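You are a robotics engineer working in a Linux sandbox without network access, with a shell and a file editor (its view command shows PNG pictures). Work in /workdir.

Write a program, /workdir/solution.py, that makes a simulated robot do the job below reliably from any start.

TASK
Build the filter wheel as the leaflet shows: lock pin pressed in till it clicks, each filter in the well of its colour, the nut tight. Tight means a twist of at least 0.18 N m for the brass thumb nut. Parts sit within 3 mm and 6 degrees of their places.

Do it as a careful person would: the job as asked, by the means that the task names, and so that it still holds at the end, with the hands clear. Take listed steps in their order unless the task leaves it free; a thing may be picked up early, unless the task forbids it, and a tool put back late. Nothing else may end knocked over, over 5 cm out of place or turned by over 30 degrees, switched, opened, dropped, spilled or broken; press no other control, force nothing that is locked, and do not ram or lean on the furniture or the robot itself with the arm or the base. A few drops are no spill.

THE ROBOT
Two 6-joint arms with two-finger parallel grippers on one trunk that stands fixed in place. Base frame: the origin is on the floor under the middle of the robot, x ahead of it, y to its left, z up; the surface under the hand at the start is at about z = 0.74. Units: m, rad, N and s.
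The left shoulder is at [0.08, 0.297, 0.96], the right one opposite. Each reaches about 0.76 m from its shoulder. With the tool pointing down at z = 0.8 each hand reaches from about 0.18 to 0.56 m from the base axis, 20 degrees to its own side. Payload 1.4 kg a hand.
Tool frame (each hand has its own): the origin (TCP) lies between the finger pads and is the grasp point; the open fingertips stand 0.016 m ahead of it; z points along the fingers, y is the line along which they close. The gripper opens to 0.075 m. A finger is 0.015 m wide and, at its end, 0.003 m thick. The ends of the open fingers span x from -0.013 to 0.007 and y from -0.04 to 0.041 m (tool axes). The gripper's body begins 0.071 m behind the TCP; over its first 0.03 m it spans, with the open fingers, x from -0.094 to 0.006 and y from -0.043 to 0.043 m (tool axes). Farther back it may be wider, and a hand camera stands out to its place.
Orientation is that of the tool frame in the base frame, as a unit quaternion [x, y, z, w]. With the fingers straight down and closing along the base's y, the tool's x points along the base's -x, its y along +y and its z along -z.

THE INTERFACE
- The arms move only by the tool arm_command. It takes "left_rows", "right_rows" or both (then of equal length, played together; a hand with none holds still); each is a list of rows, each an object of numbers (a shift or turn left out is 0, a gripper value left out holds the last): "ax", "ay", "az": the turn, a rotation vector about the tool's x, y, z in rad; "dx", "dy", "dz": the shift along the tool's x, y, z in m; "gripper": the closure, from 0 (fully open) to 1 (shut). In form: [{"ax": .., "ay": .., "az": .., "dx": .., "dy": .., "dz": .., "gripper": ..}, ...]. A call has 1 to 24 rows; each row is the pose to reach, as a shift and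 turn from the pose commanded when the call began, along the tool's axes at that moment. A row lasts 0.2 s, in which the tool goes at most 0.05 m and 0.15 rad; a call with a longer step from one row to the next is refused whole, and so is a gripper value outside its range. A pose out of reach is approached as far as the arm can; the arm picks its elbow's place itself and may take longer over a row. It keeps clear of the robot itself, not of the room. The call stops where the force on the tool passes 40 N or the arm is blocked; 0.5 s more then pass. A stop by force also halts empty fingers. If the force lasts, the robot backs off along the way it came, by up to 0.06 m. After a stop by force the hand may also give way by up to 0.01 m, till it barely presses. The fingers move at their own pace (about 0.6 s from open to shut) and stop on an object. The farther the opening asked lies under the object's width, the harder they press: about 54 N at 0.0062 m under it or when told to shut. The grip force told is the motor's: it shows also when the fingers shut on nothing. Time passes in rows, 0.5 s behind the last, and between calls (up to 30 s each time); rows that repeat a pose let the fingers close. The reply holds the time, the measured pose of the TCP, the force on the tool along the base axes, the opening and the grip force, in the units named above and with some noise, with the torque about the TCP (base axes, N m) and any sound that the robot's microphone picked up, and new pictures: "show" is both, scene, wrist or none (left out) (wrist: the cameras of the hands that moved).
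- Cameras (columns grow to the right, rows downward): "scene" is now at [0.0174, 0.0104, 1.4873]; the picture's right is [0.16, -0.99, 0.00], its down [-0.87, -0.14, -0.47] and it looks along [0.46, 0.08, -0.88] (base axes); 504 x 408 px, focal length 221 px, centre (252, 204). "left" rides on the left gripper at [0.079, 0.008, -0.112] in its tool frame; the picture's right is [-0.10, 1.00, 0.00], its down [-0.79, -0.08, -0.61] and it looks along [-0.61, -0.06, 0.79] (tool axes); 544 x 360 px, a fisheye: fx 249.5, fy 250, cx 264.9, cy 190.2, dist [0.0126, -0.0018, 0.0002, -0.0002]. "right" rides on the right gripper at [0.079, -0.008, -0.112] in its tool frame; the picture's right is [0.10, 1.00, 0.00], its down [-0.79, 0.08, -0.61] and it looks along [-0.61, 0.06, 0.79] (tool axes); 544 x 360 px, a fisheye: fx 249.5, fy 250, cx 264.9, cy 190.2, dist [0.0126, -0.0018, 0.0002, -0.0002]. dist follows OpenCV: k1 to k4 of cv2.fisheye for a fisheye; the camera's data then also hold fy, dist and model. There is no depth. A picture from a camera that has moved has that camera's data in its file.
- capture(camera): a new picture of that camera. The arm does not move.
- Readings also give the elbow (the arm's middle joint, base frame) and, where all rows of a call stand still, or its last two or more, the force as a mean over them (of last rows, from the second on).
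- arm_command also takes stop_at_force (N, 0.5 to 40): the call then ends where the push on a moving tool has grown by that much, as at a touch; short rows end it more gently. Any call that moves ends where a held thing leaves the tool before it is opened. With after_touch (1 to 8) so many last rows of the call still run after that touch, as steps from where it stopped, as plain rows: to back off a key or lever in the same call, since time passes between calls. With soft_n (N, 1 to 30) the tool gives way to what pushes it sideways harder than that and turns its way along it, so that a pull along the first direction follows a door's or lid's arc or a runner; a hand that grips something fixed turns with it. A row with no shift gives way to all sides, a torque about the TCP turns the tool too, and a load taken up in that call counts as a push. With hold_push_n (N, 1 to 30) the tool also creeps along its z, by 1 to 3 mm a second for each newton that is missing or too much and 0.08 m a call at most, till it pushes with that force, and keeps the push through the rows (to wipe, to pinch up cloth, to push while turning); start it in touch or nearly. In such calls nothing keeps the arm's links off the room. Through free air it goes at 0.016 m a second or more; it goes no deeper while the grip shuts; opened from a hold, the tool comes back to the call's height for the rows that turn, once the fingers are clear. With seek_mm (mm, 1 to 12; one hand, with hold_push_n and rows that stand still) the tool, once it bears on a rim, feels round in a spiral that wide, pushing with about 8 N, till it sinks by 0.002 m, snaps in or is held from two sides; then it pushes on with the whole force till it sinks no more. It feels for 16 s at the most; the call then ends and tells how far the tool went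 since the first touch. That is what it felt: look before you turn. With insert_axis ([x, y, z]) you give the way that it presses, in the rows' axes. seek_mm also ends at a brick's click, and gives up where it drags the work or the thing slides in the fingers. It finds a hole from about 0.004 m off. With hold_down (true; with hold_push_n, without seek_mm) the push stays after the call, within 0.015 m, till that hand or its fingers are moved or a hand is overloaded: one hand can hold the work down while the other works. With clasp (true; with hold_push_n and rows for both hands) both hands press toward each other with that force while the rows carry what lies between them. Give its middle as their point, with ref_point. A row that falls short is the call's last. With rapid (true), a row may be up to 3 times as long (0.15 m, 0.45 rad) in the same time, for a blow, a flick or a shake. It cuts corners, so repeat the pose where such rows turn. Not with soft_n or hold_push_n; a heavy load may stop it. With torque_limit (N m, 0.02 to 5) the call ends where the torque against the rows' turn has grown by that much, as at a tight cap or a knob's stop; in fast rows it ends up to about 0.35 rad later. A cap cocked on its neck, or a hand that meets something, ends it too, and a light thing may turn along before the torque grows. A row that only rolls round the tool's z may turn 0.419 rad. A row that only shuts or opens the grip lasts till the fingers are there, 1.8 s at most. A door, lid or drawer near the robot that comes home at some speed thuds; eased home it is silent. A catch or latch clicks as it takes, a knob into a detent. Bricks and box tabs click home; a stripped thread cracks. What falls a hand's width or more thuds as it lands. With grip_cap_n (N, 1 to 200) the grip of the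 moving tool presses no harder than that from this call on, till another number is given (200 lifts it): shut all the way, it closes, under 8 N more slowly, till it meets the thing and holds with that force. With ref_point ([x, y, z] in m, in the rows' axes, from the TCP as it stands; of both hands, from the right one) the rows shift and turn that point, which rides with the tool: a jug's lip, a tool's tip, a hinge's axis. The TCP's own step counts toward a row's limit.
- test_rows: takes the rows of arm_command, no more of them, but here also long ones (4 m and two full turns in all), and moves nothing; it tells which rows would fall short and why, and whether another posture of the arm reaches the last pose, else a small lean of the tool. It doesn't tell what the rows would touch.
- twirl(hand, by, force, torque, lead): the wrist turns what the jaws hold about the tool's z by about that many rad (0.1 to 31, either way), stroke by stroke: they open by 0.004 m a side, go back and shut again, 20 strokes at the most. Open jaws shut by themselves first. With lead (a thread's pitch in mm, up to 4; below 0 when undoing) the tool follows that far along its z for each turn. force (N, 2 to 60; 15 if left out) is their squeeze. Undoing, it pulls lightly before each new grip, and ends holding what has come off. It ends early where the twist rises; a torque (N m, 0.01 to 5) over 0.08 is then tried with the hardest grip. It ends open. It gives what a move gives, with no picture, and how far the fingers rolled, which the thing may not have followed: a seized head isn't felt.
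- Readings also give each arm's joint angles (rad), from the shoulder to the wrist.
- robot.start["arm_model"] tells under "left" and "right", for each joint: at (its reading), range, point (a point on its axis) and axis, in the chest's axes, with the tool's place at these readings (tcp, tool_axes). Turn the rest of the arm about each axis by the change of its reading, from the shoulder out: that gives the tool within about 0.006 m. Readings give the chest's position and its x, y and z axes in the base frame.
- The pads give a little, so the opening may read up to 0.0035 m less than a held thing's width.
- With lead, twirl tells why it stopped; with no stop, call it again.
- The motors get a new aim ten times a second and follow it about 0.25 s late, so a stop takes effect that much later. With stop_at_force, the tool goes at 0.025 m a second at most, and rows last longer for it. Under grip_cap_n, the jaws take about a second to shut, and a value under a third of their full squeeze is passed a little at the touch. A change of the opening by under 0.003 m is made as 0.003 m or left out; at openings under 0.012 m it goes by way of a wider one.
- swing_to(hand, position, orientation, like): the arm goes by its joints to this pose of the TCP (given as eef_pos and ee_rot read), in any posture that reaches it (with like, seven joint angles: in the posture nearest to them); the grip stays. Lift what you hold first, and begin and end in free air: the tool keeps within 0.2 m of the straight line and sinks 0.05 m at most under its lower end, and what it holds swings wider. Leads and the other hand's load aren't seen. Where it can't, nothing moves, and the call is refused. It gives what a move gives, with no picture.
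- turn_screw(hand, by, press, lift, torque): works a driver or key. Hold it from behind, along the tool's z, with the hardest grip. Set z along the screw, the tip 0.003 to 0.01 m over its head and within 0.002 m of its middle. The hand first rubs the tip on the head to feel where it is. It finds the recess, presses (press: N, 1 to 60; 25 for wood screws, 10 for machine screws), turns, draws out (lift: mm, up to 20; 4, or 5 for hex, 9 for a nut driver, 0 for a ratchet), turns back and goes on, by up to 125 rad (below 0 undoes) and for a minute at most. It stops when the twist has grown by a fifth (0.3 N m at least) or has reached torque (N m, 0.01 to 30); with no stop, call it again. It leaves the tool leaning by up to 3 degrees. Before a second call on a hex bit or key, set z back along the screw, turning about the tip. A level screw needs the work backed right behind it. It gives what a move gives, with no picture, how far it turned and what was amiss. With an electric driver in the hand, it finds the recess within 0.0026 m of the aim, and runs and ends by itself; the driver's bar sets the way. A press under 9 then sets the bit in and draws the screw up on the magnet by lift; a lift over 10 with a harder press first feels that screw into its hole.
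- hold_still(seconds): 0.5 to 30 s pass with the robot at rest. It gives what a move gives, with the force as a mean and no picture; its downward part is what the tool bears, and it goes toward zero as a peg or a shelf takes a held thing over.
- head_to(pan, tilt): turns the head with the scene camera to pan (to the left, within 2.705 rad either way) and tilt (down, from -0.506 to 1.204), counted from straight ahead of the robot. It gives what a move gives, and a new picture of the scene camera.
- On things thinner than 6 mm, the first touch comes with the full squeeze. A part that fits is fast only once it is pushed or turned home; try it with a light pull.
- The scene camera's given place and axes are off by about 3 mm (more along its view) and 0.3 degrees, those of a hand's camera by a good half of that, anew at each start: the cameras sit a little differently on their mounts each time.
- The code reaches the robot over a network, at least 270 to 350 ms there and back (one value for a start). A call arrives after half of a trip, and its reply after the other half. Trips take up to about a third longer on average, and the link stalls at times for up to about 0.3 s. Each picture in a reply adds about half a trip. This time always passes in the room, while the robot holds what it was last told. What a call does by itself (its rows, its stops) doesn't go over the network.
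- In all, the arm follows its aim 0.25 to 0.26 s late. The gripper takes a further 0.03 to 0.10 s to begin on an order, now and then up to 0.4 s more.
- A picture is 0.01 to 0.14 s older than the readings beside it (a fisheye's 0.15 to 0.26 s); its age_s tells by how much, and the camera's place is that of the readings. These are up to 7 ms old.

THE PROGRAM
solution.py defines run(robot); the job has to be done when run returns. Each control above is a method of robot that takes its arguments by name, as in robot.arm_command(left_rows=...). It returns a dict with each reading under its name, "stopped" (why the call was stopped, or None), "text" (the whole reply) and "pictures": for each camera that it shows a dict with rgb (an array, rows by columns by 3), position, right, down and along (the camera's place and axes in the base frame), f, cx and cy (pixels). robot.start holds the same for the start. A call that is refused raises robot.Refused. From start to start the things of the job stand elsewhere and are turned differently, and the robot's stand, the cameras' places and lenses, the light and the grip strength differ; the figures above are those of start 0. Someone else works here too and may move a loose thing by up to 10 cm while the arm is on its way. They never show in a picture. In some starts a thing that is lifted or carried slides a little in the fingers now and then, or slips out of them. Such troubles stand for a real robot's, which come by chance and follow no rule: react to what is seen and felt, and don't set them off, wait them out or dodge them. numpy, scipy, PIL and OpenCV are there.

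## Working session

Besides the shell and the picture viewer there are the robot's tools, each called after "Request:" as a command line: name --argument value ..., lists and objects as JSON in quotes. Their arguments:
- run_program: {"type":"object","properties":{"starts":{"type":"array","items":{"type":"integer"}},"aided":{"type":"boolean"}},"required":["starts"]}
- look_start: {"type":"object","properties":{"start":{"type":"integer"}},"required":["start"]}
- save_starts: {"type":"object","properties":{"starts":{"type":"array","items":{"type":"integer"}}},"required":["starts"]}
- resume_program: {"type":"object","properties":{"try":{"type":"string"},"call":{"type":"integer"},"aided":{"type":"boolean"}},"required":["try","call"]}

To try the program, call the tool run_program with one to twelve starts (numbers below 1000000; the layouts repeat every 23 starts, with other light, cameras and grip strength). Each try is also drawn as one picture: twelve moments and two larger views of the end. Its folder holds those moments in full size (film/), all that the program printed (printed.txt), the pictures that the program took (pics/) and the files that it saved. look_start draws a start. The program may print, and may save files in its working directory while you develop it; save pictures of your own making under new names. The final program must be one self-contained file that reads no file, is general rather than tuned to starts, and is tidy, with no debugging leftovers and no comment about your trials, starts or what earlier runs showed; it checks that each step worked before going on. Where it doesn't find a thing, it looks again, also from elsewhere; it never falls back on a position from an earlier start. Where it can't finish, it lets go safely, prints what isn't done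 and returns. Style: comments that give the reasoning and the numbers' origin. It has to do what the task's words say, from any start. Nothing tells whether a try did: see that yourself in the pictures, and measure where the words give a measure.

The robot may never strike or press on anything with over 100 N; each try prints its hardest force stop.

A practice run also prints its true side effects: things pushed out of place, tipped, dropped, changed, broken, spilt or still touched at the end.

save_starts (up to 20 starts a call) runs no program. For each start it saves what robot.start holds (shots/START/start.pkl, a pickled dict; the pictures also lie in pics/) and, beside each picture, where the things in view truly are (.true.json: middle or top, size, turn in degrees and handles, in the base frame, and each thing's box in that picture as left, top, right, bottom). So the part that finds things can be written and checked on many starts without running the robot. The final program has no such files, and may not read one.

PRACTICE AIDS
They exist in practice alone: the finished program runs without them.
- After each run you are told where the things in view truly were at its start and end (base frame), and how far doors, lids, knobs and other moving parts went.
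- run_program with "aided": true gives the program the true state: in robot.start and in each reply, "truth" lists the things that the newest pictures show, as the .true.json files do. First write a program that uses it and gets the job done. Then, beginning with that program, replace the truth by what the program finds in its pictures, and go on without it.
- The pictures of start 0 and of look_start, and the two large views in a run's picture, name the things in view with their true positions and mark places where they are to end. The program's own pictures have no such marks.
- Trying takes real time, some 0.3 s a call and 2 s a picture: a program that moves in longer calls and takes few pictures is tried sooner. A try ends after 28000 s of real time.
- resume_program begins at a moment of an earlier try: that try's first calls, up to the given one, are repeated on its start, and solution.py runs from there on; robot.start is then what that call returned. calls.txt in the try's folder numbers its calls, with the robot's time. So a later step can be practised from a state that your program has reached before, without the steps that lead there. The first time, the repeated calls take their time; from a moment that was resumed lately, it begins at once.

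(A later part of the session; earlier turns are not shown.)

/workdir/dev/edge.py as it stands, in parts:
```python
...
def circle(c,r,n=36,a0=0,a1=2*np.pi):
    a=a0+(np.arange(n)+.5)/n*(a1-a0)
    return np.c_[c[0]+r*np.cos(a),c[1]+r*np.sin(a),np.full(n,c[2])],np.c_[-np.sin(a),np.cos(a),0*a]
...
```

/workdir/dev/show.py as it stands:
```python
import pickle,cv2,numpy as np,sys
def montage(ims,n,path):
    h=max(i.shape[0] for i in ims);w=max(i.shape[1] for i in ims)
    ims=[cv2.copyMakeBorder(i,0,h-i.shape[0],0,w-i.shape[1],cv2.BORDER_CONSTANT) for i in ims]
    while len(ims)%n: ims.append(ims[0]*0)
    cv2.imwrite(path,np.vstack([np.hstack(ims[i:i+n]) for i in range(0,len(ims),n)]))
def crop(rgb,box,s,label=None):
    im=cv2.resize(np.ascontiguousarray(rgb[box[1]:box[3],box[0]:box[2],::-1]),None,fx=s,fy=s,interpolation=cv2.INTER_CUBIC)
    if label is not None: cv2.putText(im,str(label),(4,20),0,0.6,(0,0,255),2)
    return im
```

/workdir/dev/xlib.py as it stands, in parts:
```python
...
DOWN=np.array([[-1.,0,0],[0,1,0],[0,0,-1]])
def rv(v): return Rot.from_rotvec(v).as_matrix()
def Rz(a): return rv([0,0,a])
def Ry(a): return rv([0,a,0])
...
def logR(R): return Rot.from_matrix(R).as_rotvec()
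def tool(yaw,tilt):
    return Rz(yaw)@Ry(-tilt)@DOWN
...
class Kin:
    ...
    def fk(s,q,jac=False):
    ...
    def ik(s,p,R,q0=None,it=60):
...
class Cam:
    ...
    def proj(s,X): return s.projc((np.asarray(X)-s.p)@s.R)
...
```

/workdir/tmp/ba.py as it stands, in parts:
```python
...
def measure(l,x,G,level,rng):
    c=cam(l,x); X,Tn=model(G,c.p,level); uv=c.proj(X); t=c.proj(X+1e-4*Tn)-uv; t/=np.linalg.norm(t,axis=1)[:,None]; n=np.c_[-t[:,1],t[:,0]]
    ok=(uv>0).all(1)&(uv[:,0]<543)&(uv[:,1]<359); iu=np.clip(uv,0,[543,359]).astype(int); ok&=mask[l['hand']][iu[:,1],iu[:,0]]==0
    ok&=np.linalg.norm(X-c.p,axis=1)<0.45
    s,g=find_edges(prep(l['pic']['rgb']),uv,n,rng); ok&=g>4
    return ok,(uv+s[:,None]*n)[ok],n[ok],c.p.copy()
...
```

View /workdir/tmp/b.png

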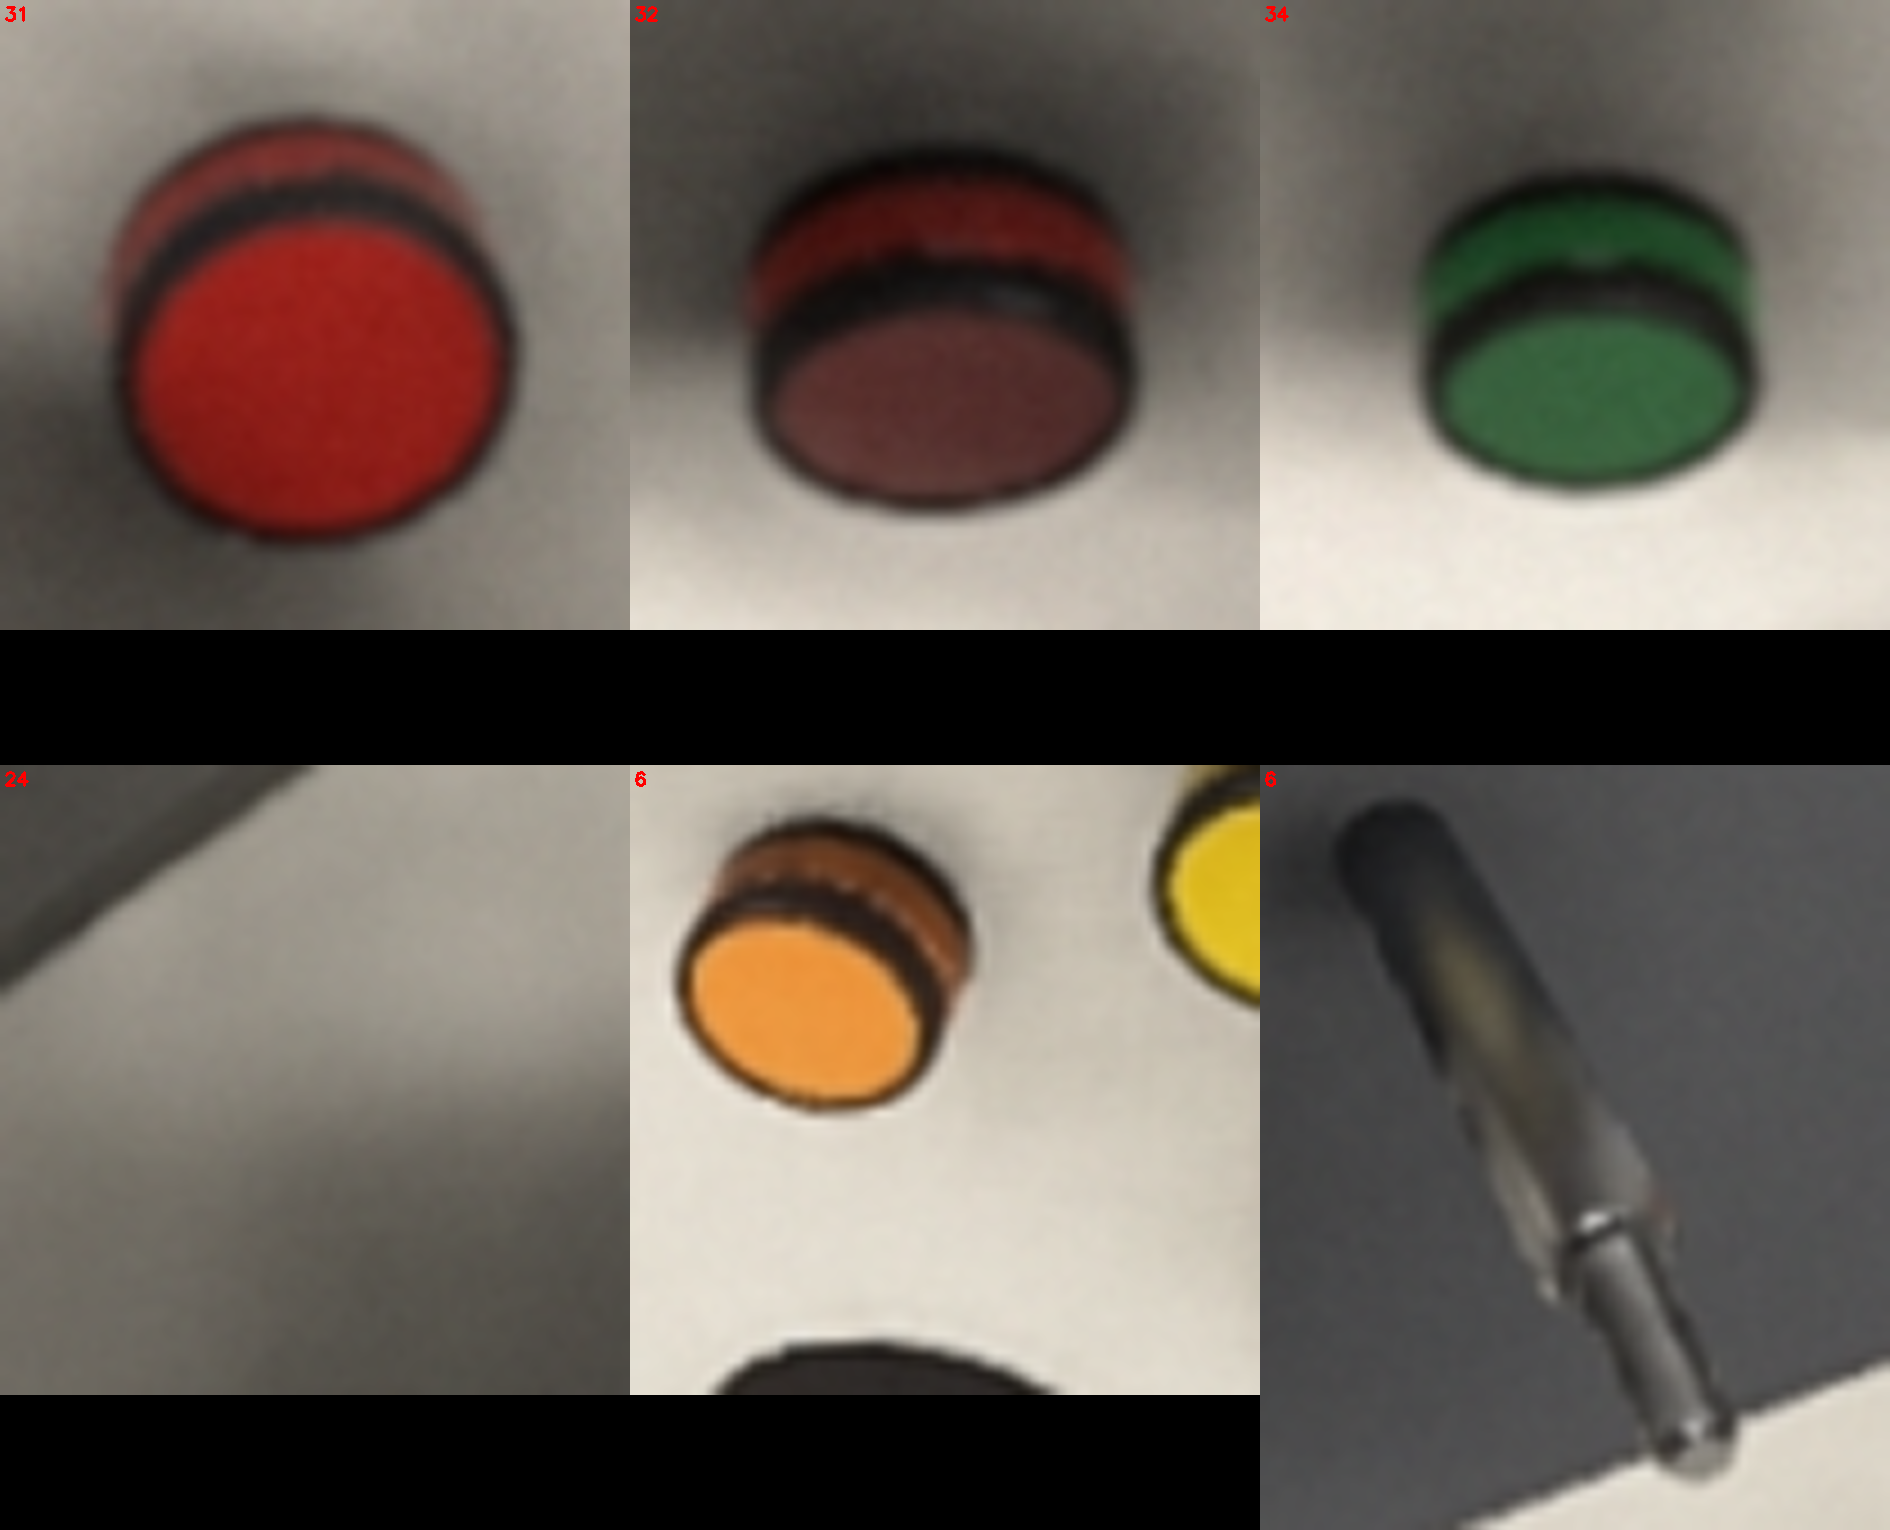

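```bash
cd /workdir; cat > tmp/em.py <<'E'
import sys; sys.path.insert(0,'dev')
from edge import *
from scipy.optimize import least_squares
np.set_printoptions(linewidth=200,suppress=True,precision=2)
D=pickle.load(open('runs/005_start0/log.pkl','rb'));L=D['log']
G,X=pickle.load(open('tmp/ba.pkl','rb'))
K=Kin(D['model']['left'])
V=[i for i in X if L[i]['hand']=='left']
for i in V[:18:3]:
    q=np.array(L[i]['read']['left_joint angles'])[J]; p,R=K.fk(q)
    Rr=Rot.from_quat(L[i]['read']['left_ee_rot']).as_matrix(); pr=np.array(L[i]['read']['left_eef_pos']); c=Cam(L[i]['pic'])
    print('fk-read',(p-pr)*1e3,np.degrees(logR(R@Rr.T)),'cam in tool',(c.p-pr)@Rr*1e3, np.degrees(logR(Rr.T@c.R)))
def fit(feat,name,prior):
    def res(x):
        o=[]
        for i in V:
            q=np.array(L[i]['read']['left_joint angles'])[J]; p,R,Jm,P=K.fk(q,True)
            o.append((feat(q,p,R,Jm,P)@x-X[i])*[1e3,1e3,1e3,200,200,200])
        return np.array(o)
    n=len(prior)
    x=least_squares(lambda x:np.r_[res(x).ravel(),0.5*x/prior],np.zeros(n)).x
    r=res(x)*[1,1,1,.286,.286,.286]; print(name,'rms',np.sqrt((r**2).mean(0)),'\n  x',x*1e3); return r
def mount(R): 
    M=np.zeros((6,6));M[:3,:3]=R;M[3:,3:]=R;return M
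def grav(q,p,R,Jm,P):
    m=[(P[2],1.0,1),(P[3],1.0,2),(p-R[:,2]*0.13,1.0,5)]
    t=np.zeros(6)
    for c,mm,up in m:
        for j in range(up+1): t[j]+=np.dot(Jm[3:,j],np.cross(c-P[j],[0,0,-9.8*mm]))
    return t
fit(lambda q,p,R,Jm,P:Jm,'offsets',np.full(6,.05))
fit(lambda q,p,R,Jm,P:mount(R),'mount',np.full(6,.05))
r=fit(lambda q,p,R,Jm,P:np.hstack([Jm,mount(R)]),'offsets+mount',np.r_[np.full(6,.05),np.full(3,.002),np.full(3,.003)])
r=fit(lambda q,p,R,Jm,P:np.hstack([Jm,mount(R),Jm*grav(q,p,R,Jm,P)]),'offsets+mount+grav',np.r_[np.full(6,.05),np.full(3,.002),np.full(3,.003),np.full(6,.01)])
r=fit(lambda q,p,R,Jm,P:np.hstack([Jm,mount(R),Jm*grav(q,p,R,Jm,P)]),'offsets+bigmount+grav',np.r_[np.full(6,.05),np.full(3,.01),np.full(3,.05),np.full(6,.01)])
print(r)
E
python3 tmp/em.py
```

```text
fk-read [-0.11 -0.08  0.14] [ 0.03 -0.01 -0.01] cam in tool [  79.45    7.74 -110.79] [-28.47 -31.32  91.81]
fk-read [ 0.11 -0.17  0.15] [ 0.06 -0.05  0.  ] cam in tool [  79.21    7.21 -111.19] [-28.42 -31.23  91.83]
fk-read [-0.31 -0.43 -0.19] [-0.06 -0.03  0.11] cam in tool [  80.37    7.26 -111.15] [-28.54 -31.36  91.71]
fk-read [-0.37  0.01 -0.34] [-0.01  0.11  0.02] cam in tool [  79.48    7.96 -111.02] [-28.42 -31.36  91.83]
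fk-read [0.05 0.08 0.27] [-0.12  0.   -0.02] cam in tool [  80.17    8.49 -111.64] [-28.39 -31.35  91.81]
fk-read [-0.07 -0.12 -0.09] [ 0.03 -0.02 -0.1 ] cam in tool [  79.5     7.73 -110.86] [-28.53 -31.4   91.83]
offsets rms [1.48 1.75 1.27 0.48 0.28 0.18] 
  x [-10.96 -23.44  14.99 -11.77 -24.58 -13.16]
mount rms [1.01 1.86 1.09 0.63 0.6  0.17] 
  x [ -1.21   0.97  -5.68  20.87 -18.35   2.33]
offsets+mount rms [0.73 1.43 0.85 0.47 0.3  0.17] 
  x [ -9.21 -10.08  16.3  -22.91 -25.36 -11.32   0.21   1.03  -5.92  -1.    -3.18  -0.06]
offsets+mount+grav rms [0.62 1.48 0.62 0.48 0.22 0.17] 
  x [ -9.3  -27.53   5.18 -22.91 -25.42 -11.41   0.37   0.99  -4.54  -1.07   0.86  -0.06   0.     1.25   3.3    5.9    3.46  -0.16]
offsets+bigmount+grav rms [0.63 1.47 0.62 0.48 0.22 0.17] 
  x [ -9.32 -26.42   4.12 -24.15 -25.64  -6.37   0.43   1.24  -4.85  -1.3    1.06   5.01  -0.     1.2    3.6    5.02   4.26  -0.16]
[[ 0.63  0.02  0.43 -0.2  -0.08 -0.02]
 [ 0.67  0.05  0.62 -0.17 -0.01  0.01]
 [ 0.41  1.06 -0.36 -0.46  0.1  -0.07]
 [ 0.3   1.39  0.37 -0.43 -0.17 -0.19]
 [ 1.17  1.35  0.56 -0.62  0.2   0.2 ]
 [ 0.83  1.53 -0.17 -0.5   0.11  0.03]
 [-0.16 -0.61  0.88 -0.55  0.05  0.04]
 [ 0.95  2.25  0.73 -0.59  0.2  -0.02]
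 [-0.1  -2.2  -0.92  0.34  0.21 -0.07]
 [ 0.22 -2.35 -0.79  0.44  0.08  0.  ]
 [-0.15 -1.15 -1.01  0.37  0.05 -0.02]
 [ 0.04 -0.06 -0.51  0.42  0.2   0.34]
 [-0.26 -0.23 -0.29  0.38  0.18  0.31]
 [-0.29 -2.59 -0.04  0.89  0.47  0.12]
 [ 0.15 -1.62 -0.49  0.57  0.33 -0.43]
 [ 1.01 -0.88 -0.31  0.07  0.32 -0.07]
 [ 1.24  1.71  0.07 -0.38  0.39 -0.17]
 [ 0.51  1.32  1.16 -0.57  0.2  -0.12]]
```

```bash
cd /workdir; cat >> dev/xlib.py <<'E'
class XArm:
    def __init__(s,robot,h):
        s.rb=robot;s.h=h;s.r=robot.start;s.p,s.R=s.read()
    def read(s): return np.array(s.r[s.h+'_eef_pos']),Rot.from_quat(s.r[s.h+'_ee_rot']).as_matrix()
    def q(s): return np.array(s.r[s.h+'_joint angles'])[J]
    def swing(s,p,R):
        r=swing(s.rb,s.h,p,R)
        if r: s.r=r;s.p=np.array(p,float);s.R=R
        return r
    def path(s,poses,g=None,**kw):
        rows=[]
        for p,R in poses:
            d=s.R.T@(p-s.p);a=logR(s.R.T@R)
            row=dict(zip(('dx','dy','dz','ax','ay','az'),map(float,np.r_[d,a])))
            if g is not None: row['gripper']=g
            rows.append(row)
        s.r=s.rb.arm_command(**{s.h+'_rows':rows},**kw); s.p,s.R=np.array(poses[-1][0],float),poses[-1][1]
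        return s.r
    def go(s,p,R=None,step=0.02,hold=0,**kw):
        R=s.R if R is None else R; p=np.array(p,float); w=logR(R@s.R.T)
        n=max(1,int(np.ceil(max(np.linalg.norm(p-s.p)/step,np.linalg.norm(w)/0.12))))
        return s.path([(s.p+(p-s.p)*k/n,rv(w*k/n)@s.R) for k in range(1,n+1)]+[(p,R)]*hold,**kw)
    def err(s):
        p,R=s.read(); return np.r_[(p-s.p)*1e3,np.degrees(logR(R@s.R.T))]
E
cat > solution.py <<'E'
import sys; sys.path.insert(0,'/workdir/dev')
from xlib import *
np.set_printoptions(linewidth=200,suppress=True,precision=2)
def run(robot):
    log=[]; A=XArm(robot,'left'); K=Kin(robot.start['arm_model']['left'])
    P=np.array([0.44,0.16,0.885]);R=tool(np.radians(-20),np.radians(10))
    A.swing(P,R); print(A.err())
    for k in range(4): A.r=robot.hold_still(seconds=1); print('hold',A.err(),A.q()*1e3)
    print(A.go(P)['text'][:400])
    for ax in range(3):
        for d in [1,2,3,4,5,6,5,4,3,2,1,0,-1,-2]:
            A.go(P+np.eye(3)[ax]*d*1e-3); print(ax,d,(A.read()[0]-P)*1e3,A.err()[3:],A.r['left_ft_force'])
    q0,_=K.ik(P,R)
    for j in range(6):
        for sg in (1,-1):
            q=q0.copy();q[j]+=sg*0.06*(0.4 if j<3 else 1); A.go(*K.fk(q)); A.go(P,R,step=0.005,hold=1); r=A.r
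            c=robot.capture(camera='left'); print(j,sg,A.err(),(A.q()-q0)*1e3,r['left_ft_force'],r['left_ft_torque'])
            log.append(dict(tag=(j,sg),hand='left',cmd=(P,R),read=r,pic=c['pictures']['left']))
    pickle.dump(dict(log=log,truth=robot.start['truth'],model=robot.start['arm_model']),open('log.pkl','wb'))
E
```

```text
(no output)
```

Request:
run_program --starts '[0]' --aided true

```text
start 0: the program ran to its end; ended at 91 s after 84 calls; force stops 0; side effects: none; picture: runs/006_start0/film.png
truly, at the start (base frame, m): filter viewer lamp middle [0.46, 0.138, 0.792], turned -90.0 degrees; opal diffuser middle [0.389, 0.555, 0.746], turned -51.0 degrees; brass collar middle [0.34, 0.252, 0.747], turned -180.0 degrees; filter turret middle [0.523, 0.385, 0.757], turned 8.0 degrees; red filter cell middle [0.479, -0.048, 0.748], turned 124.0 degrees; orange filter cell middle [0.39, -0.056, 0.748], turned -25.0 degrees; yellow filter cell middle [0.419, -0.004, 0.748], turned 89.0 degrees; green filter cell middle [0.626, -0.212, 0.748], turned -44.0 degrees; blue filter cell middle [0.333, -0.029, 0.748], turned 163.0 degrees; purple filter cell middle [0.326, 0.14, 0.748], turned 173.0 degrees; keeper ring middle [0.46, -0.148, 0.747], turned 44.0 degrees; thick washer middle [0.304, -0.123, 0.745], turned -109.0 degrees; brass thumb nut middle [0.703, -0.15, 0.747], turned 90.0 degrees; lock pin middle [0.332, 0.202, 0.747], turned -86.0 degrees; pin holder middle [0.375, 0.475, 0.75], turned -90.0 degrees
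truly, at the end (base frame, m): filter viewer lamp middle [0.46, 0.138, 0.792], turned -90.0 degrees; opal diffuser middle [0.389, 0.555, 0.746], turned -51.0 degrees; brass collar middle [0.34, 0.252, 0.747], turned -180.0 degrees; filter turret middle [0.523, 0.385, 0.757], turned 8.0 degrees; red filter cell middle [0.479, -0.048, 0.748], turned 124.0 degrees; orange filter cell middle [0.39, -0.056, 0.748], turned -25.0 degrees; yellow filter cell middle [0.419, -0.004, 0.748], turned 89.0 degrees; green filter cell middle [0.626, -0.212, 0.748], turned -44.0 degrees; blue filter cell middle [0.333, -0.029, 0.748], turned 163.0 degrees; purple filter cell middle [0.326, 0.14, 0.748], turned 173.0 degrees; keeper ring middle [0.46, -0.148, 0.747], turned 44.0 degrees; thick washer middle [0.304, -0.123, 0.745], turned -109.0 degrees; brass thumb nut middle [0.703, -0.15, 0.747], turned 90.0 degrees; lock pin middle [0.332, 0.202, 0.747], turned -86.0 degrees; leaflet middle [0.742, 0.215, 0.873], turned -88.0 degrees; pin holder middle [0.375, 0.475, 0.75], turned -90.0 degrees
.6  2.9 -1. ] [ 0.1   0.43 -0.12] [-0.9, 0.0, -0.3]
1 1 [-0.5  2.3 -1.1] [ 0.08  0.31 -0.12] [0.8, -0.5, 0.2]
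1 0 [-0.9  1.3 -1. ] [ 0.08  0.31 -0.12] [-1.1, 0.5, 0.1]
1 -1 [-0.6  1.  -0.7] [ 0.08  0.31 -0.12] [-0.5, 0.0, -1.3]
1 -2 [-0.9  0.3 -0.6] [ 0.08  0.31 -0.12] [-1.3, 0.2, -0.3]
2 1 [-0.7  0.8 -0.4] [ 0.07  0.32 -0.01] [0.5, -0.2, 0.0]
2 2 [-1.3  0.6 -0.3] [ 0.1   0.43 -0.12] [-1.3, 0.8, -0.2]
2 3 [-1.4  0.4  0. ] [ 0.1   0.43 -0.12] [-2.0, 1.0, -0.4]
2 4 [-1.6  1.3  0.6] [0.2  0.41 0.  ] [-1.1, 0.3, 0.1]
2 5 [-0.8  1.3  1.6] [0.2  0.41 0.  ] [-2.1, 1.3, -1.3]
2 6 [0.4 1.3 4.4] [ 0.07  0.32 -0.01] [0.1, -0.3, -0.5]
2 5 [0.2 0.8 4.3] [ 0.07  0.32 -0.01] [0.7, -1.0, 0.6]
2 4 [-0.1  0.9  3.5] [ 0.07  0.32 -0.01] [0.4, -0.7, -0.5]
2 3 [-0.1  0.4  2.2] [ 0.08  0.31 -0.12] [1.5, -0.8, 1.7]
2 2 [ 0.2 -0.3  2.3] [ 0.04  0.09 -0.12] [0.6, 0.1, -0.4]
2 1 [0.3 0.1 2.4] [ 0.04  0.09 -0.12] [0.4, -0.5, 0.9]
2 0 [0.6 0.5 1.6] [ 0.03  0.09 -0.  ] [-0.8, 0.0, 0.7]
2 -1 [-0.2  0.   0.2] [ 0.04  0.09 -0.12] [0.0, 1.0, 0.5]
2 -2 [ 0.5 -0.2  0.2] [ 0.02 -0.02 -0.11] [0.4, 0.5, 0.2]
0 1 [-1.   -0.6  -0.9  -0.04  0.22 -0.24] [ 1.23  1.95  2.69  0.44 -2.52 -0.62] [-1.3, -0.2, 0.4] [-0.01, 0.03, 0.01]
0 -1 [ 0.4   1.6  -0.6  -0.09  0.11  0.1 ] [-3.77  1.95  1.69  0.44 -0.52 -1.62] [-0.4, 0.6, -0.9] [-0.01, -0.04, 0.0]
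1 1 [-0.5   1.6  -4.9   0.25  0.76  0.24] [-3.77 11.95 -0.31  2.44 -0.52 -0.62] [-0.3, 0.2, -1.3] [0.03, 0.0, 0.0]
1 -1 [ 1.6   0.6   3.4  -0.12 -0.69  0.12] [ -1.77 -10.05   1.69  -3.56   1.48  -0.62] [1.1, 0.8, 0.4] [-0.01, 0.0, -0.02]
2 1 [ 0.    0.7  -0.5   0.13  0.07  0.12] [-1.77  1.95 -0.31  2.44  1.48 -0.62] [-2.6, 0.6, 0.3] [0.02, 0.03, -0.02]
2 -1 [ 2.9  -0.2   2.1  -0.17 -0.34  0.11] [ -1.77   1.95 -12.31   3.44   1.48  -0.62] [0.1, -0.4, 0.2] [0.02, 0.01, 0.02]
3 1 [-2.2   1.3  -0.9   0.35  0.62  0.14] [ 0.23  1.95 -0.31 10.44  1.48  1.38] [0.0, 0.4, 0.9] [0.0, -0.02, 0.0]
3 -1 [ 0.3   0.7  -1.3   0.   -0.02  0.11] [-1.77 -0.05  2.69 -4.56  1.48 -0.62] [0.6, -0.9, 0.2] [-0.02, 0.02, 0.01]
4 1 [0.4  1.7  0.   0.36 0.03 0.14] [-1.77 -0.05 -0.31  2.44  6.48 -0.62] [-1.1, 0.2, 0.2] [0.01, -0.01, 0.04]
4 -1 [ 0.2   0.2   0.4  -0.18  0.13 -0.13] [-1.77 -0.05 -4.31  3.44 -4.52 -3.62] [-0.8, -0.6, -0.5] [0.01, 0.0, 0.01]
5 1 [ 0.6   0.6   0.6  -0.01 -0.02  0.22] [-1.77  1.95 -4.31  3.44 -0.52  1.38] [-1.6, 0.1, 0.0] [-0.01, 0.0, 0.01]
5 -1 [ 0.4   0.6   0.8   0.14 -0.05 -0.22] [ 0.23  1.95 -5.31  3.44  1.48 -5.62] [-1.9, -0.1, -0.5] [-0.01, -0.02, 0.01]
```

```bash
cd /workdir; cat runs/006_start0/printed.txt
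```

```text
[-3.2   2.2  -1.8   0.11  0.78  0.46]
hold [-2.2   1.5  -0.8  -0.01  0.69  0.34] [ 349.  560. 1470.  946. 1569.    9.]
hold [-2.2   1.5  -0.7  -0.01  0.69  0.34] [ 349.  560. 1470.  946. 1569.    9.]
hold [-2.1   1.5  -0.7  -0.01  0.69  0.34] [ 349.  562. 1470.  946. 1569.    9.]
hold [-2.    1.4  -0.7  -0.01  0.69  0.34] [ 349.  562. 1470.  946. 1569.    9.]
t: 9.7
left_eef_pos: [0.438, 0.1614, 0.8844]
left_ee_rot: [0.17, 0.982, -0.016, 0.08]
left_ft_force: [-0.2, 0.5, -0.5]
left_mean force: [-0.59, 0.6, -0.12]
left_ft_torque: [-0.02, 0.01, 0.0]
left_opening: 0.0751
left_finger_force: 0.1
left_joint angles: [0.349, 0.562, 0.0, 1.47, 0.946, 1.569, 0.009]
left_elbow: [0.211, 0.2449, 1.1841]
right_eef_pos: [0.2935, -0.4143, 1.0012]
right_ee_rot: [0.0, 1.
0 1 [-0.3  0.2  0.9] [0.03 0.22 0.24] [2.6, -0.9, -1.0]
0 2 [0.5 0.4 0.4] [-0.08  0.24  0.23] [-1.0, 1.3, -0.6]
0 3 [1.4 0.2 0.5] [-0.1   0.11  0.21] [-0.9, 1.2, 0.0]
0 4 [ 3.  -0.4  0.4] [-0.12  0.    0.21] [-1.3, -0.4, 0.0]
0 5 [4.3 0.1 0.7] [-0.13 -0.11  0.1 ] [-1.6, 0.6, 0.0]
0 6 [5.4 0.3 0.5] [-0.14 -0.11  0.22] [-2.8, 1.1, -0.4]
0 5 [ 5.3 -0.8  0.7] [-0.13 -0.11  0.1 ] [0.2, -0.2, 1.2]
0 4 [5.2 0.2 0.1] [-0.14 -0.11  0.22] [3.3, -1.5, 0.9]
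0 3 [ 3.  -0.3 -1.5] [-0.07  0.22  0.1 ] [1.6, 0.1, -0.1]
0 2 [ 2.2  0.4 -2.2] [0.08 0.44 0.12] [0.9, 0.8, -0.8]
0 1 [ 0.7  0.6 -1.8] [0.2  0.42 0.13] [1.5, 0.0, 0.3]
0 0 [-0.5  0.8 -1.4] [0.2  0.41 0.  ] [0.9, 0.4, 0.0]
0 -1 [-1.4  0.9 -1.1] [0.2  0.41 0.  ] [1.4, -0.3, 0.8]
0 -2 [-1.5  0.7 -1.2] [0.22 0.52 0.  ] [0.6, -0.7, -0.3]
1 1 [-1.4  0.5 -1.3] [0.22 0.52 0.  ] [-2.3, 0.9, -1.7]
1 2 [-0.9  1.8 -1.3] [0.19 0.41 0.11] [-0.3, -0.1, -0.8]
1 3 [-0.8  1.9 -1.2] [0.19 0.41 0.11] [1.3, -1.0, 0.2]
1 4 [-0.7  2.3 -1.3] [0.19 0.41 0.11] [1.7, -0.2, 0.9]
1 5 [-0.3  3.9 -1. ] [0.2  0.41 0.  ] [1.6, -1.5, 0.3]
1 6 [-0.3  3.9 -1. ] [0.2  0.41 0.  ] [0.9, -0.8, 0.6]
1 5 [-0.4  3.9 -1. ] [0.2  0.41 0.  ] [0.7, -0.5, 0.6]
1 4 [-0.5  3.5 -1. ] [0.2  0.41 0.  ] [0.8, -0.6, -0.2]
1 3 [-0.5  3.2 -1. ] [ 0.1   0.43 -0.12] [0.8, -0.3, 1.1]
1 2 [-0.6  2.9 -1. ] [ 0.1   0.43 -0.12] [-0.9, 0.0, -0.3]
1 1 [-0.5  2.3 -1.1] [ 0.08  0.31 -0.12] [0.8, -0.5, 0.2]
1 0 [-0.9  1.3 -1. ] [ 0.08  0.31 -0.12] [-1.1, 0.5, 0.1]
1 -1 [-0.6  1.  -0.7] [ 0.08  0.31 -0.12] [-0.5, 0.0, -1.3]
1 -2 [-0.9  0.3 -0.6] [ 0.08  0.31 -0.12] [-1.3, 0.2, -0.3]
2 1 [-0.7  0.8 -0.4] [ 0.07  0.32 -0.01] [0.5, -0.2, 0.0]
2 2 [-1.3  0.6 -0.3] [ 0.1   0.43 -0.12] [-1.3, 0.8, -0.2]
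2 3 [-1.4  0.4  0. ] [ 0.1   0.43 -0.12] [-2.0, 1.0, -0.4]
2 4 [-1.6  1.3  0.6] [0.2  0.41 0.  ] [-1.1, 0.3, 0.1]
2 5 [-0.8  1.3  1.6] [0.2  0.41 0.  ] [-2.1, 1.3, -1.3]
2 6 [0.4 1.3 4.4] [ 0.07  0.32 -0.01] [0.1, -0.3, -0.5]
2 5 [0.2 0.8 4.3] [ 0.07  0.32 -0.01] [0.7, -1.0, 0.6]
2 4 [-0.1  0.9  3.5] [ 0.07  0.32 -0.01] [0.4, -0.7, -0.5]
2 3 [-0.1  0.4  2.2] [ 0.08  0.31 -0.12] [1.5, -0.8, 1.7]
2 2 [ 0.2 -0.3  2.3] [ 0.04  0.09 -0.12] [0.6, 0.1, -0.4]
2 1 [0.3 0.1 2.4] [ 0.04  0.09 -0.12] [0.4, -0.5, 0.9]
2 0 [0.6 0.5 1.6] [ 0.03  0.09 -0.  ] [-0.8, 0.0, 0.7]
2 -1 [-0.2  0.   0.2] [ 0.04  0.09 -0.12] [0.0, 1.0, 0.5]
2 -2 [ 0.5 -0.2  0.2] [ 0.02 -0.02 -0.11] [0.4, 0.5, 0.2]
0 1 [-1.   -0.6  -0.9  -0.04  0.22 -0.24] [ 1.23  1.95  2.69  0.44 -2.52 -0.62] [-1.3, -0.2, 0.4] [-0.01, 0.03, 0.01]
0 -1 [ 0.4   1.6  -0.6  -0.09  0.11  0.1 ] [-3.77  1.95  1.69  0.44 -0.52 -1.62] [-0.4, 0.6, -0.9] [-0.01, -0.04, 0.0]
1 1 [-0.5   1.6  -4.9   0.25  0.76  0.24] [-3.77 11.95 -0.31  2.44 -0.52 -0.62] [-0.3, 0.2, -1.3] [0.03, 0.0, 0.0]
1 -1 [ 1.6   0.6   3.4  -0.12 -0.69  0.12] [ -1.77 -10.05   1.69  -3.56   1.48  -0.62] [1.1, 0.8, 0.4] [-0.01, 0.0, -0.02]
2 1 [ 0.    0.7  -0.5   0.13  0.07  0.12] [-1.77  1.95 -0.31  2.44  1.48 -0.62] [-2.6, 0.6, 0.3] [0.02, 0.03, -0.02]
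2 -1 [ 2.9  -0.2   2.1  -0.17 -0.34  0.11] [ -1.77   1.95 -12.31   3.44   1.48  -0.62] [0.1, -0.4, 0.2] [0.02, 0.01, 0.02]
3 1 [-2.2   1.3  -0.9   0.35  0.62  0.14] [ 0.23  1.95 -0.31 10.44  1.48  1.38] [0.0, 0.4, 0.9] [0.0, -0.02, 0.0]
3 -1 [ 0.3   0.7  -1.3   0.   -0.02  0.11] [-1.77 -0.05  2.69 -4.56  1.48 -0.62] [0.6, -0.9, 0.2] [-0.02, 0.02, 0.01]
4 1 [0.4  1.7  0.   0.36 0.03 0.14] [-1.77 -0.05 -0.31  2.44  6.48 -0.62] [-1.1, 0.2, 0.2] [0.01, -0.01, 0.04]
4 -1 [ 0.2   0.2   0.4  -0.18  0.13 -0.13] [-1.77 -0.05 -4.31  3.44 -4.52 -3.62] [-0.8, -0.6, -0.5] [0.01, 0.0, 0.01]
5 1 [ 0.6   0.6   0.6  -0.01 -0.02  0.22] [-1.77  1.95 -4.31  3.44 -0.52  1.38] [-1.6, 0.1, 0.0] [-0.01, 0.0, 0.01]
5 -1 [ 0.4   0.6   0.8   0.14 -0.05 -0.22] [ 0.23  1.95 -5.31  3.44  1.48 -5.62] [-1.9, -0.1, -0.5] [-0.01, -0.02, 0.01]
```

```bash
cd /workdir; cat > tmp/bl.py <<'E'
import sys; sys.path.insert(0,'tmp'); sys.path.insert(0,'dev')
from ba import *
np.set_printoptions(linewidth=200,suppress=True,precision=2)
G,X=pickle.load(open('tmp/ba.pkl','rb'))
D2=pickle.load(open('runs/006_start0/log.pkl','rb'))
K=Kin(D2['model']['left'])
for l in D2['log']:
    x=X[0].copy()
    for rng in (6,4,3,2,1.5):
        m=measure(l,x,G,1,rng)
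        x=least_squares(lambda x:np.r_[res(l,x,G,1,m),x[:3]/.01,x[3:]/.1],x,loss='cauchy',f_scale=rng/4).x
    q=np.array(l['read']['left_joint angles'])[J]; p,R,Jm,P=K.fk(q,True)
    print(l['tag'],x[:3]*1e3,np.degrees(x[3:]),'joint',np.linalg.solve(Jm,x)*1e3)
E
OMP_NUM_THREADS=1 python3 tmp/bl.py
```

```text
(0, 1) [-0.53 -1.05  5.68] [-1.27 -0.69 -0.54] joint [ -3.63 -23.75  14.09  -9.32 -18.52 -10.06]
(0, -1) [0.   0.76 6.07] [-1.28 -0.69 -0.27] joint [ -8.44 -24.6   13.82  -8.22 -18.87 -10.1 ]
(1, 1) [0.04 0.32 5.62] [-1.23 -0.65 -0.32] joint [ -7.12 -22.69  12.64  -7.93 -18.05 -10.01]
(1, -1) [-0.27  0.49  6.01] [-1.25 -0.71 -0.33] joint [ -7.34 -25.1   14.86  -8.96 -18.35  -9.87]
(2, 1) [-0.22  0.52  5.69] [-1.24 -0.69 -0.37] joint [ -7.35 -24.46  15.11  -9.36 -18.27 -10.84]
(2, -1) [-0.2   0.28  5.87] [-1.25 -0.71 -0.4 ] joint [ -6.85 -24.39  14.51  -9.18 -18.4  -10.6 ]
(3, 1) [-0.22  0.41  5.69] [-1.27 -0.66 -0.36] joint [ -7.36 -24.16  14.54  -8.9  -18.77 -10.67]
(3, -1) [-0.43 -0.01  5.98] [-1.22 -0.7  -0.4 ] joint [ -5.88 -24.8   14.56  -8.54 -17.91  -9.9 ]
(4, 1) [-0.39  0.02  5.61] [-1.22 -0.71 -0.4 ] joint [ -5.89 -24.62  15.65 -10.08 -17.69 -10.02]
(4, -1) [-0.24 -0.28  5.98] [-1.31 -0.63 -0.46] joint [ -6.11 -23.04  11.83  -6.91 -19.86 -10.77]
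(5, 1) [-0.41 -0.13  5.76] [-1.25 -0.64 -0.4 ] joint [ -5.89 -23.61  13.61  -8.   -18.56  -9.8 ]
(5, -1) [-0.3   0.09  5.92] [-1.2  -0.69 -0.39] joint [ -6.07 -24.25  13.94  -8.33 -17.56 -10.03]
```

```bash
cd /workdir; cat > solution.py <<'E'
import sys; sys.path.insert(0,'/workdir/dev')
from xlib import *
np.set_printoptions(linewidth=200,suppress=True,precision=2)
def run(robot):
    out=open('out.txt','w'); P=lambda *a: print(*a,file=out,flush=True)
    log=[]; A=XArm(robot,'left'); B=XArm(robot,'right')
    B.swing((0.36,-0.12,0.92),DOWN)
    A.swing((0.36,0.12,0.98),Rz(-np.pi/2)@Ry(-np.radians(55))@DOWN)
    for k in range(2):
        r=robot.hold_still(seconds=0.5); log.append(dict(read=r,pic=robot.capture(camera='left')['pictures']['left']))
        if k==0: B.swing((0.36,-0.1,0.92),tool(np.radians(-90),0))
    A.swing((0.3,0.35,1.0),DOWN)
    for t in (0,20,30,40,45,50,55,60):
        x=0.48+t*0.003
        R=tool(0,np.radians(t)); B.swing((x,-0.33,0.86),R); B.go((x,-0.33,0.80+(0.015 if t>45 else 0)))
        r=B.go((x,-0.33,0.735),step=0.004,stop_at_force=4)
        P(t,r['stopped'],B.read()[0]*1e3,r['right_ft_force'],r['right_ft_torque'],B.q())
        if t==0: P(r['text'])
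        log.append(dict(read=r,pic=robot.capture(camera='right')['pictures']['right']))
        B.p,B.R=B.read(); B.go(B.p+[0,0,0.07]); P('  after',B.err())
    pickle.dump(dict(log=log,truth=robot.start['truth'],model=robot.start['arm_model']),open('log.pkl','wb'))
E
```

```text
(no output)
```

Request:
run_program --starts '[0]' --aided true

```text
start 0: the program ran to its end; ended at 77 s after 48 calls; force stops 0; side effects: none; picture: runs/007_start0/film.png
truly, at the start (base frame, m): filter viewer lamp middle [0.46, 0.138, 0.792], turned -90.0 degrees; opal diffuser middle [0.389, 0.555, 0.746], turned -51.0 degrees; brass collar middle [0.34, 0.252, 0.747], turned -180.0 degrees; filter turret middle [0.523, 0.385, 0.757], turned 8.0 degrees; red filter cell middle [0.479, -0.048, 0.748], turned 124.0 degrees; orange filter cell middle [0.39, -0.056, 0.748], turned -25.0 degrees; yellow filter cell middle [0.419, -0.004, 0.748], turned 89.0 degrees; green filter cell middle [0.626, -0.212, 0.748], turned -44.0 degrees; blue filter cell middle [0.333, -0.029, 0.748], turned 163.0 degrees; purple filter cell middle [0.326, 0.14, 0.748], turned 173.0 degrees; keeper ring middle [0.46, -0.148, 0.747], turned 44.0 degrees; thick washer middle [0.304, -0.123, 0.745], turned -109.0 degrees; brass thumb nut middle [0.703, -0.15, 0.747], turned 90.0 degrees; lock pin middle [0.332, 0.202, 0.747], turned -86.0 degrees; pin holder middle [0.375, 0.475, 0.75], turned -90.0 degrees
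truly, at the end (base frame, m): filter viewer lamp middle [0.46, 0.138, 0.792], turned -90.0 degrees; opal diffuser middle [0.389, 0.555, 0.746], turned -51.0 degrees; brass collar middle [0.34, 0.252, 0.747], turned -180.0 degrees; filter turret middle [0.523, 0.385, 0.757], turned 8.0 degrees; red filter cell middle [0.479, -0.048, 0.748], turned 124.0 degrees; orange filter cell middle [0.39, -0.056, 0.748], turned -25.0 degrees; yellow filter cell middle [0.419, -0.004, 0.748], turned 89.0 degrees; green filter cell middle [0.626, -0.212, 0.748], turned -44.0 degrees; blue filter cell middle [0.333, -0.029, 0.748], turned 163.0 degrees; purple filter cell middle [0.326, 0.14, 0.748], turned 173.0 degrees; keeper ring middle [0.46, -0.148, 0.747], turned 44.0 degrees; thick washer middle [0.304, -0.123, 0.745], turned -109.0 degrees; brass thumb nut middle [0.703, -0.15, 0.747], turned 90.0 degrees; pin holder middle [0.375, 0.475, 0.75], turned -90.0 degrees
```

```bash
cd /workdir; grep -v '^left\|^chest\|^head' runs/007_start0/out.txt; python3 - <<'E'
import sys; sys.path.insert(0,'dev')
from show import *
from xlib import *
D=pickle.load(open('runs/007_start0/log.pkl','rb'));L=D['log']
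ims=[]
for l in L[:2]:
    c=Cam(l['pic']); p=np.array(l['read']['right_eef_pos']);R=Rot.from_quat(l['read']['right_ee_rot']).as_matrix()
    a,z=np.meshgrid(np.arange(-.14,.14,.0004),np.arange(-.22,.04,.0004))
    X=np.stack([a,0*a,z],-1) if len(ims)==0 else np.stack([0*a,a,z],-1)
    uv=c.proj(X@R.T+p).astype(np.float32)
    im=cv2.remap(l['pic']['rgb'][...,::-1],uv,None,cv2.INTER_CUBIC); im=(255*(im/255.)**.6).astype(np.uint8)
    im[::50,::3]=(0,255,0);im[::3,::50]=(0,255,0);cv2.circle(im,(350,550),4,(0,0,255),-1);ims.append(im)
montage(ims,2,'tmp/a.png')
E
```

```text
0 stopped in row 14 (right hand): the force on the tool changed by as much as was asked; the commanded pose now lies on the row's line, as far along as the tool got [ 479.7 -331.   758.8] [-4.5, 0.7, 0.9] [0.0, -0.01, -0.02] [-0.07  0.97  1.29  0.88  1.57 -0.06]
t: 16.8
right_eef_pos: [0.4797, -0.331, 0.7588]
right_ee_rot: [0.002, 1.0, -0.002, 0.0]
right_ft_force: [-4.5, 0.7, 0.9]
right_ft_torque: [0.0, -0.01, -0.02]
right_opening: 0.0751
right_finger_force: 0.0
right_joint angles: [-0.066, 0.97, 0.0, 1.293, 0.878, 1.574, -0.063]
right_elbow: [0.297, -0.316, 1.109]
right joints allow a turn about the tool's z of: [2.094, -1.92]
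stopped in row 14 (right hand): the force on the tool changed by as much as was asked; the commanded pose now lies on the row's line, as far along as the tool got
  after [-2.1   0.3  -6.1   0.12  0.57  0.23]
20 stopped in row 13 (right hand): the force on the tool changed by as much as was asked; the commanded pose now lies on the row's line, as far along as the tool got [ 540.2 -330.6  764.4] [0.5, -0.9, 0.5] [0.02, 0.0, 0.05] [-0.06  0.87  1.46  0.46  1.56 -0.06]
  after [-1.7  -0.5  -7.1   0.    0.47 -0.  ]
30 stopped in row 12 (right hand): the force on the tool changed by as much as was asked; the commanded pose now lies on the row's line, as far along as the tool got [ 570.7 -330.2  767.9] [3.0, -0.6, -0.8] [-0.02, 0.03, 0.0] [-0.07  0.84  1.55  0.22  1.54 -0.06]
  after [-3.1   0.1  -6.9   0.    0.61 -0.  ]
40 stopped in row 12 (right hand): the force on the tool changed by as much as was asked; the commanded pose now lies on the row's line, as far along as the tool got [ 602.5 -331.   768.9] [0.4, 0.7, 1.9] [-0.05, 0.03, 0.0] [-0.07  0.86  1.6  -0.02  1.53 -0.05]
  after [-4.3   0.9  -6.    0.26  0.76 -0.03]
45 stopped in row 11 (right hand): the force on the tool changed by as much as was asked; the commanded pose now lies on the row's line, as far along as the tool got [ 615.7 -330.5  769.7] [-0.4, 0.3, 1.4] [-0.02, -0.02, -0.02] [-0.07  0.87  1.63 -0.14  1.52 -0.04]
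  after [-1.6   0.3  -6.8   0.06  0.62  0.15]
50 stopped in row 15 (right hand): the force on the tool changed by as much as was asked; the commanded pose now lies on the row's line, as far along as the tool got [ 631.4 -331.2  770.3] [-0.8, 0.2, 1.4] [-0.03, 0.03, -0.05] [-0.07  0.9   1.64 -0.27  1.52 -0.04]
  after [-2.3   0.8  -7.1   0.06  0.77  0.15]
55 stopped in row 15 (right hand): the force on the tool changed by as much as was asked; the commanded pose now lies on the row's line, as far along as the tool got [ 645.9 -331.   771. ] [1.9, 0.0, -0.7] [0.0, 0.01, 0.0] [-0.06  0.93  1.64 -0.4   1.52 -0.04]
  after [-2.5   0.5  -7.7   0.    0.77 -0.  ]
60 stopped in row 11 (right hand): the force on the tool changed by as much as was asked; the commanded pose now lies on the row's line, as far along as the tool got [ 659.2 -329.5  778.7] [0.8, -0.3, -0.7] [0.05, 0.0, 0.0] [-0.06  0.95  1.64 -0.49  1.52 -0.03]
  after [-1.2  -0.4  -3.1  -0.1   0.41 -0.06]
```

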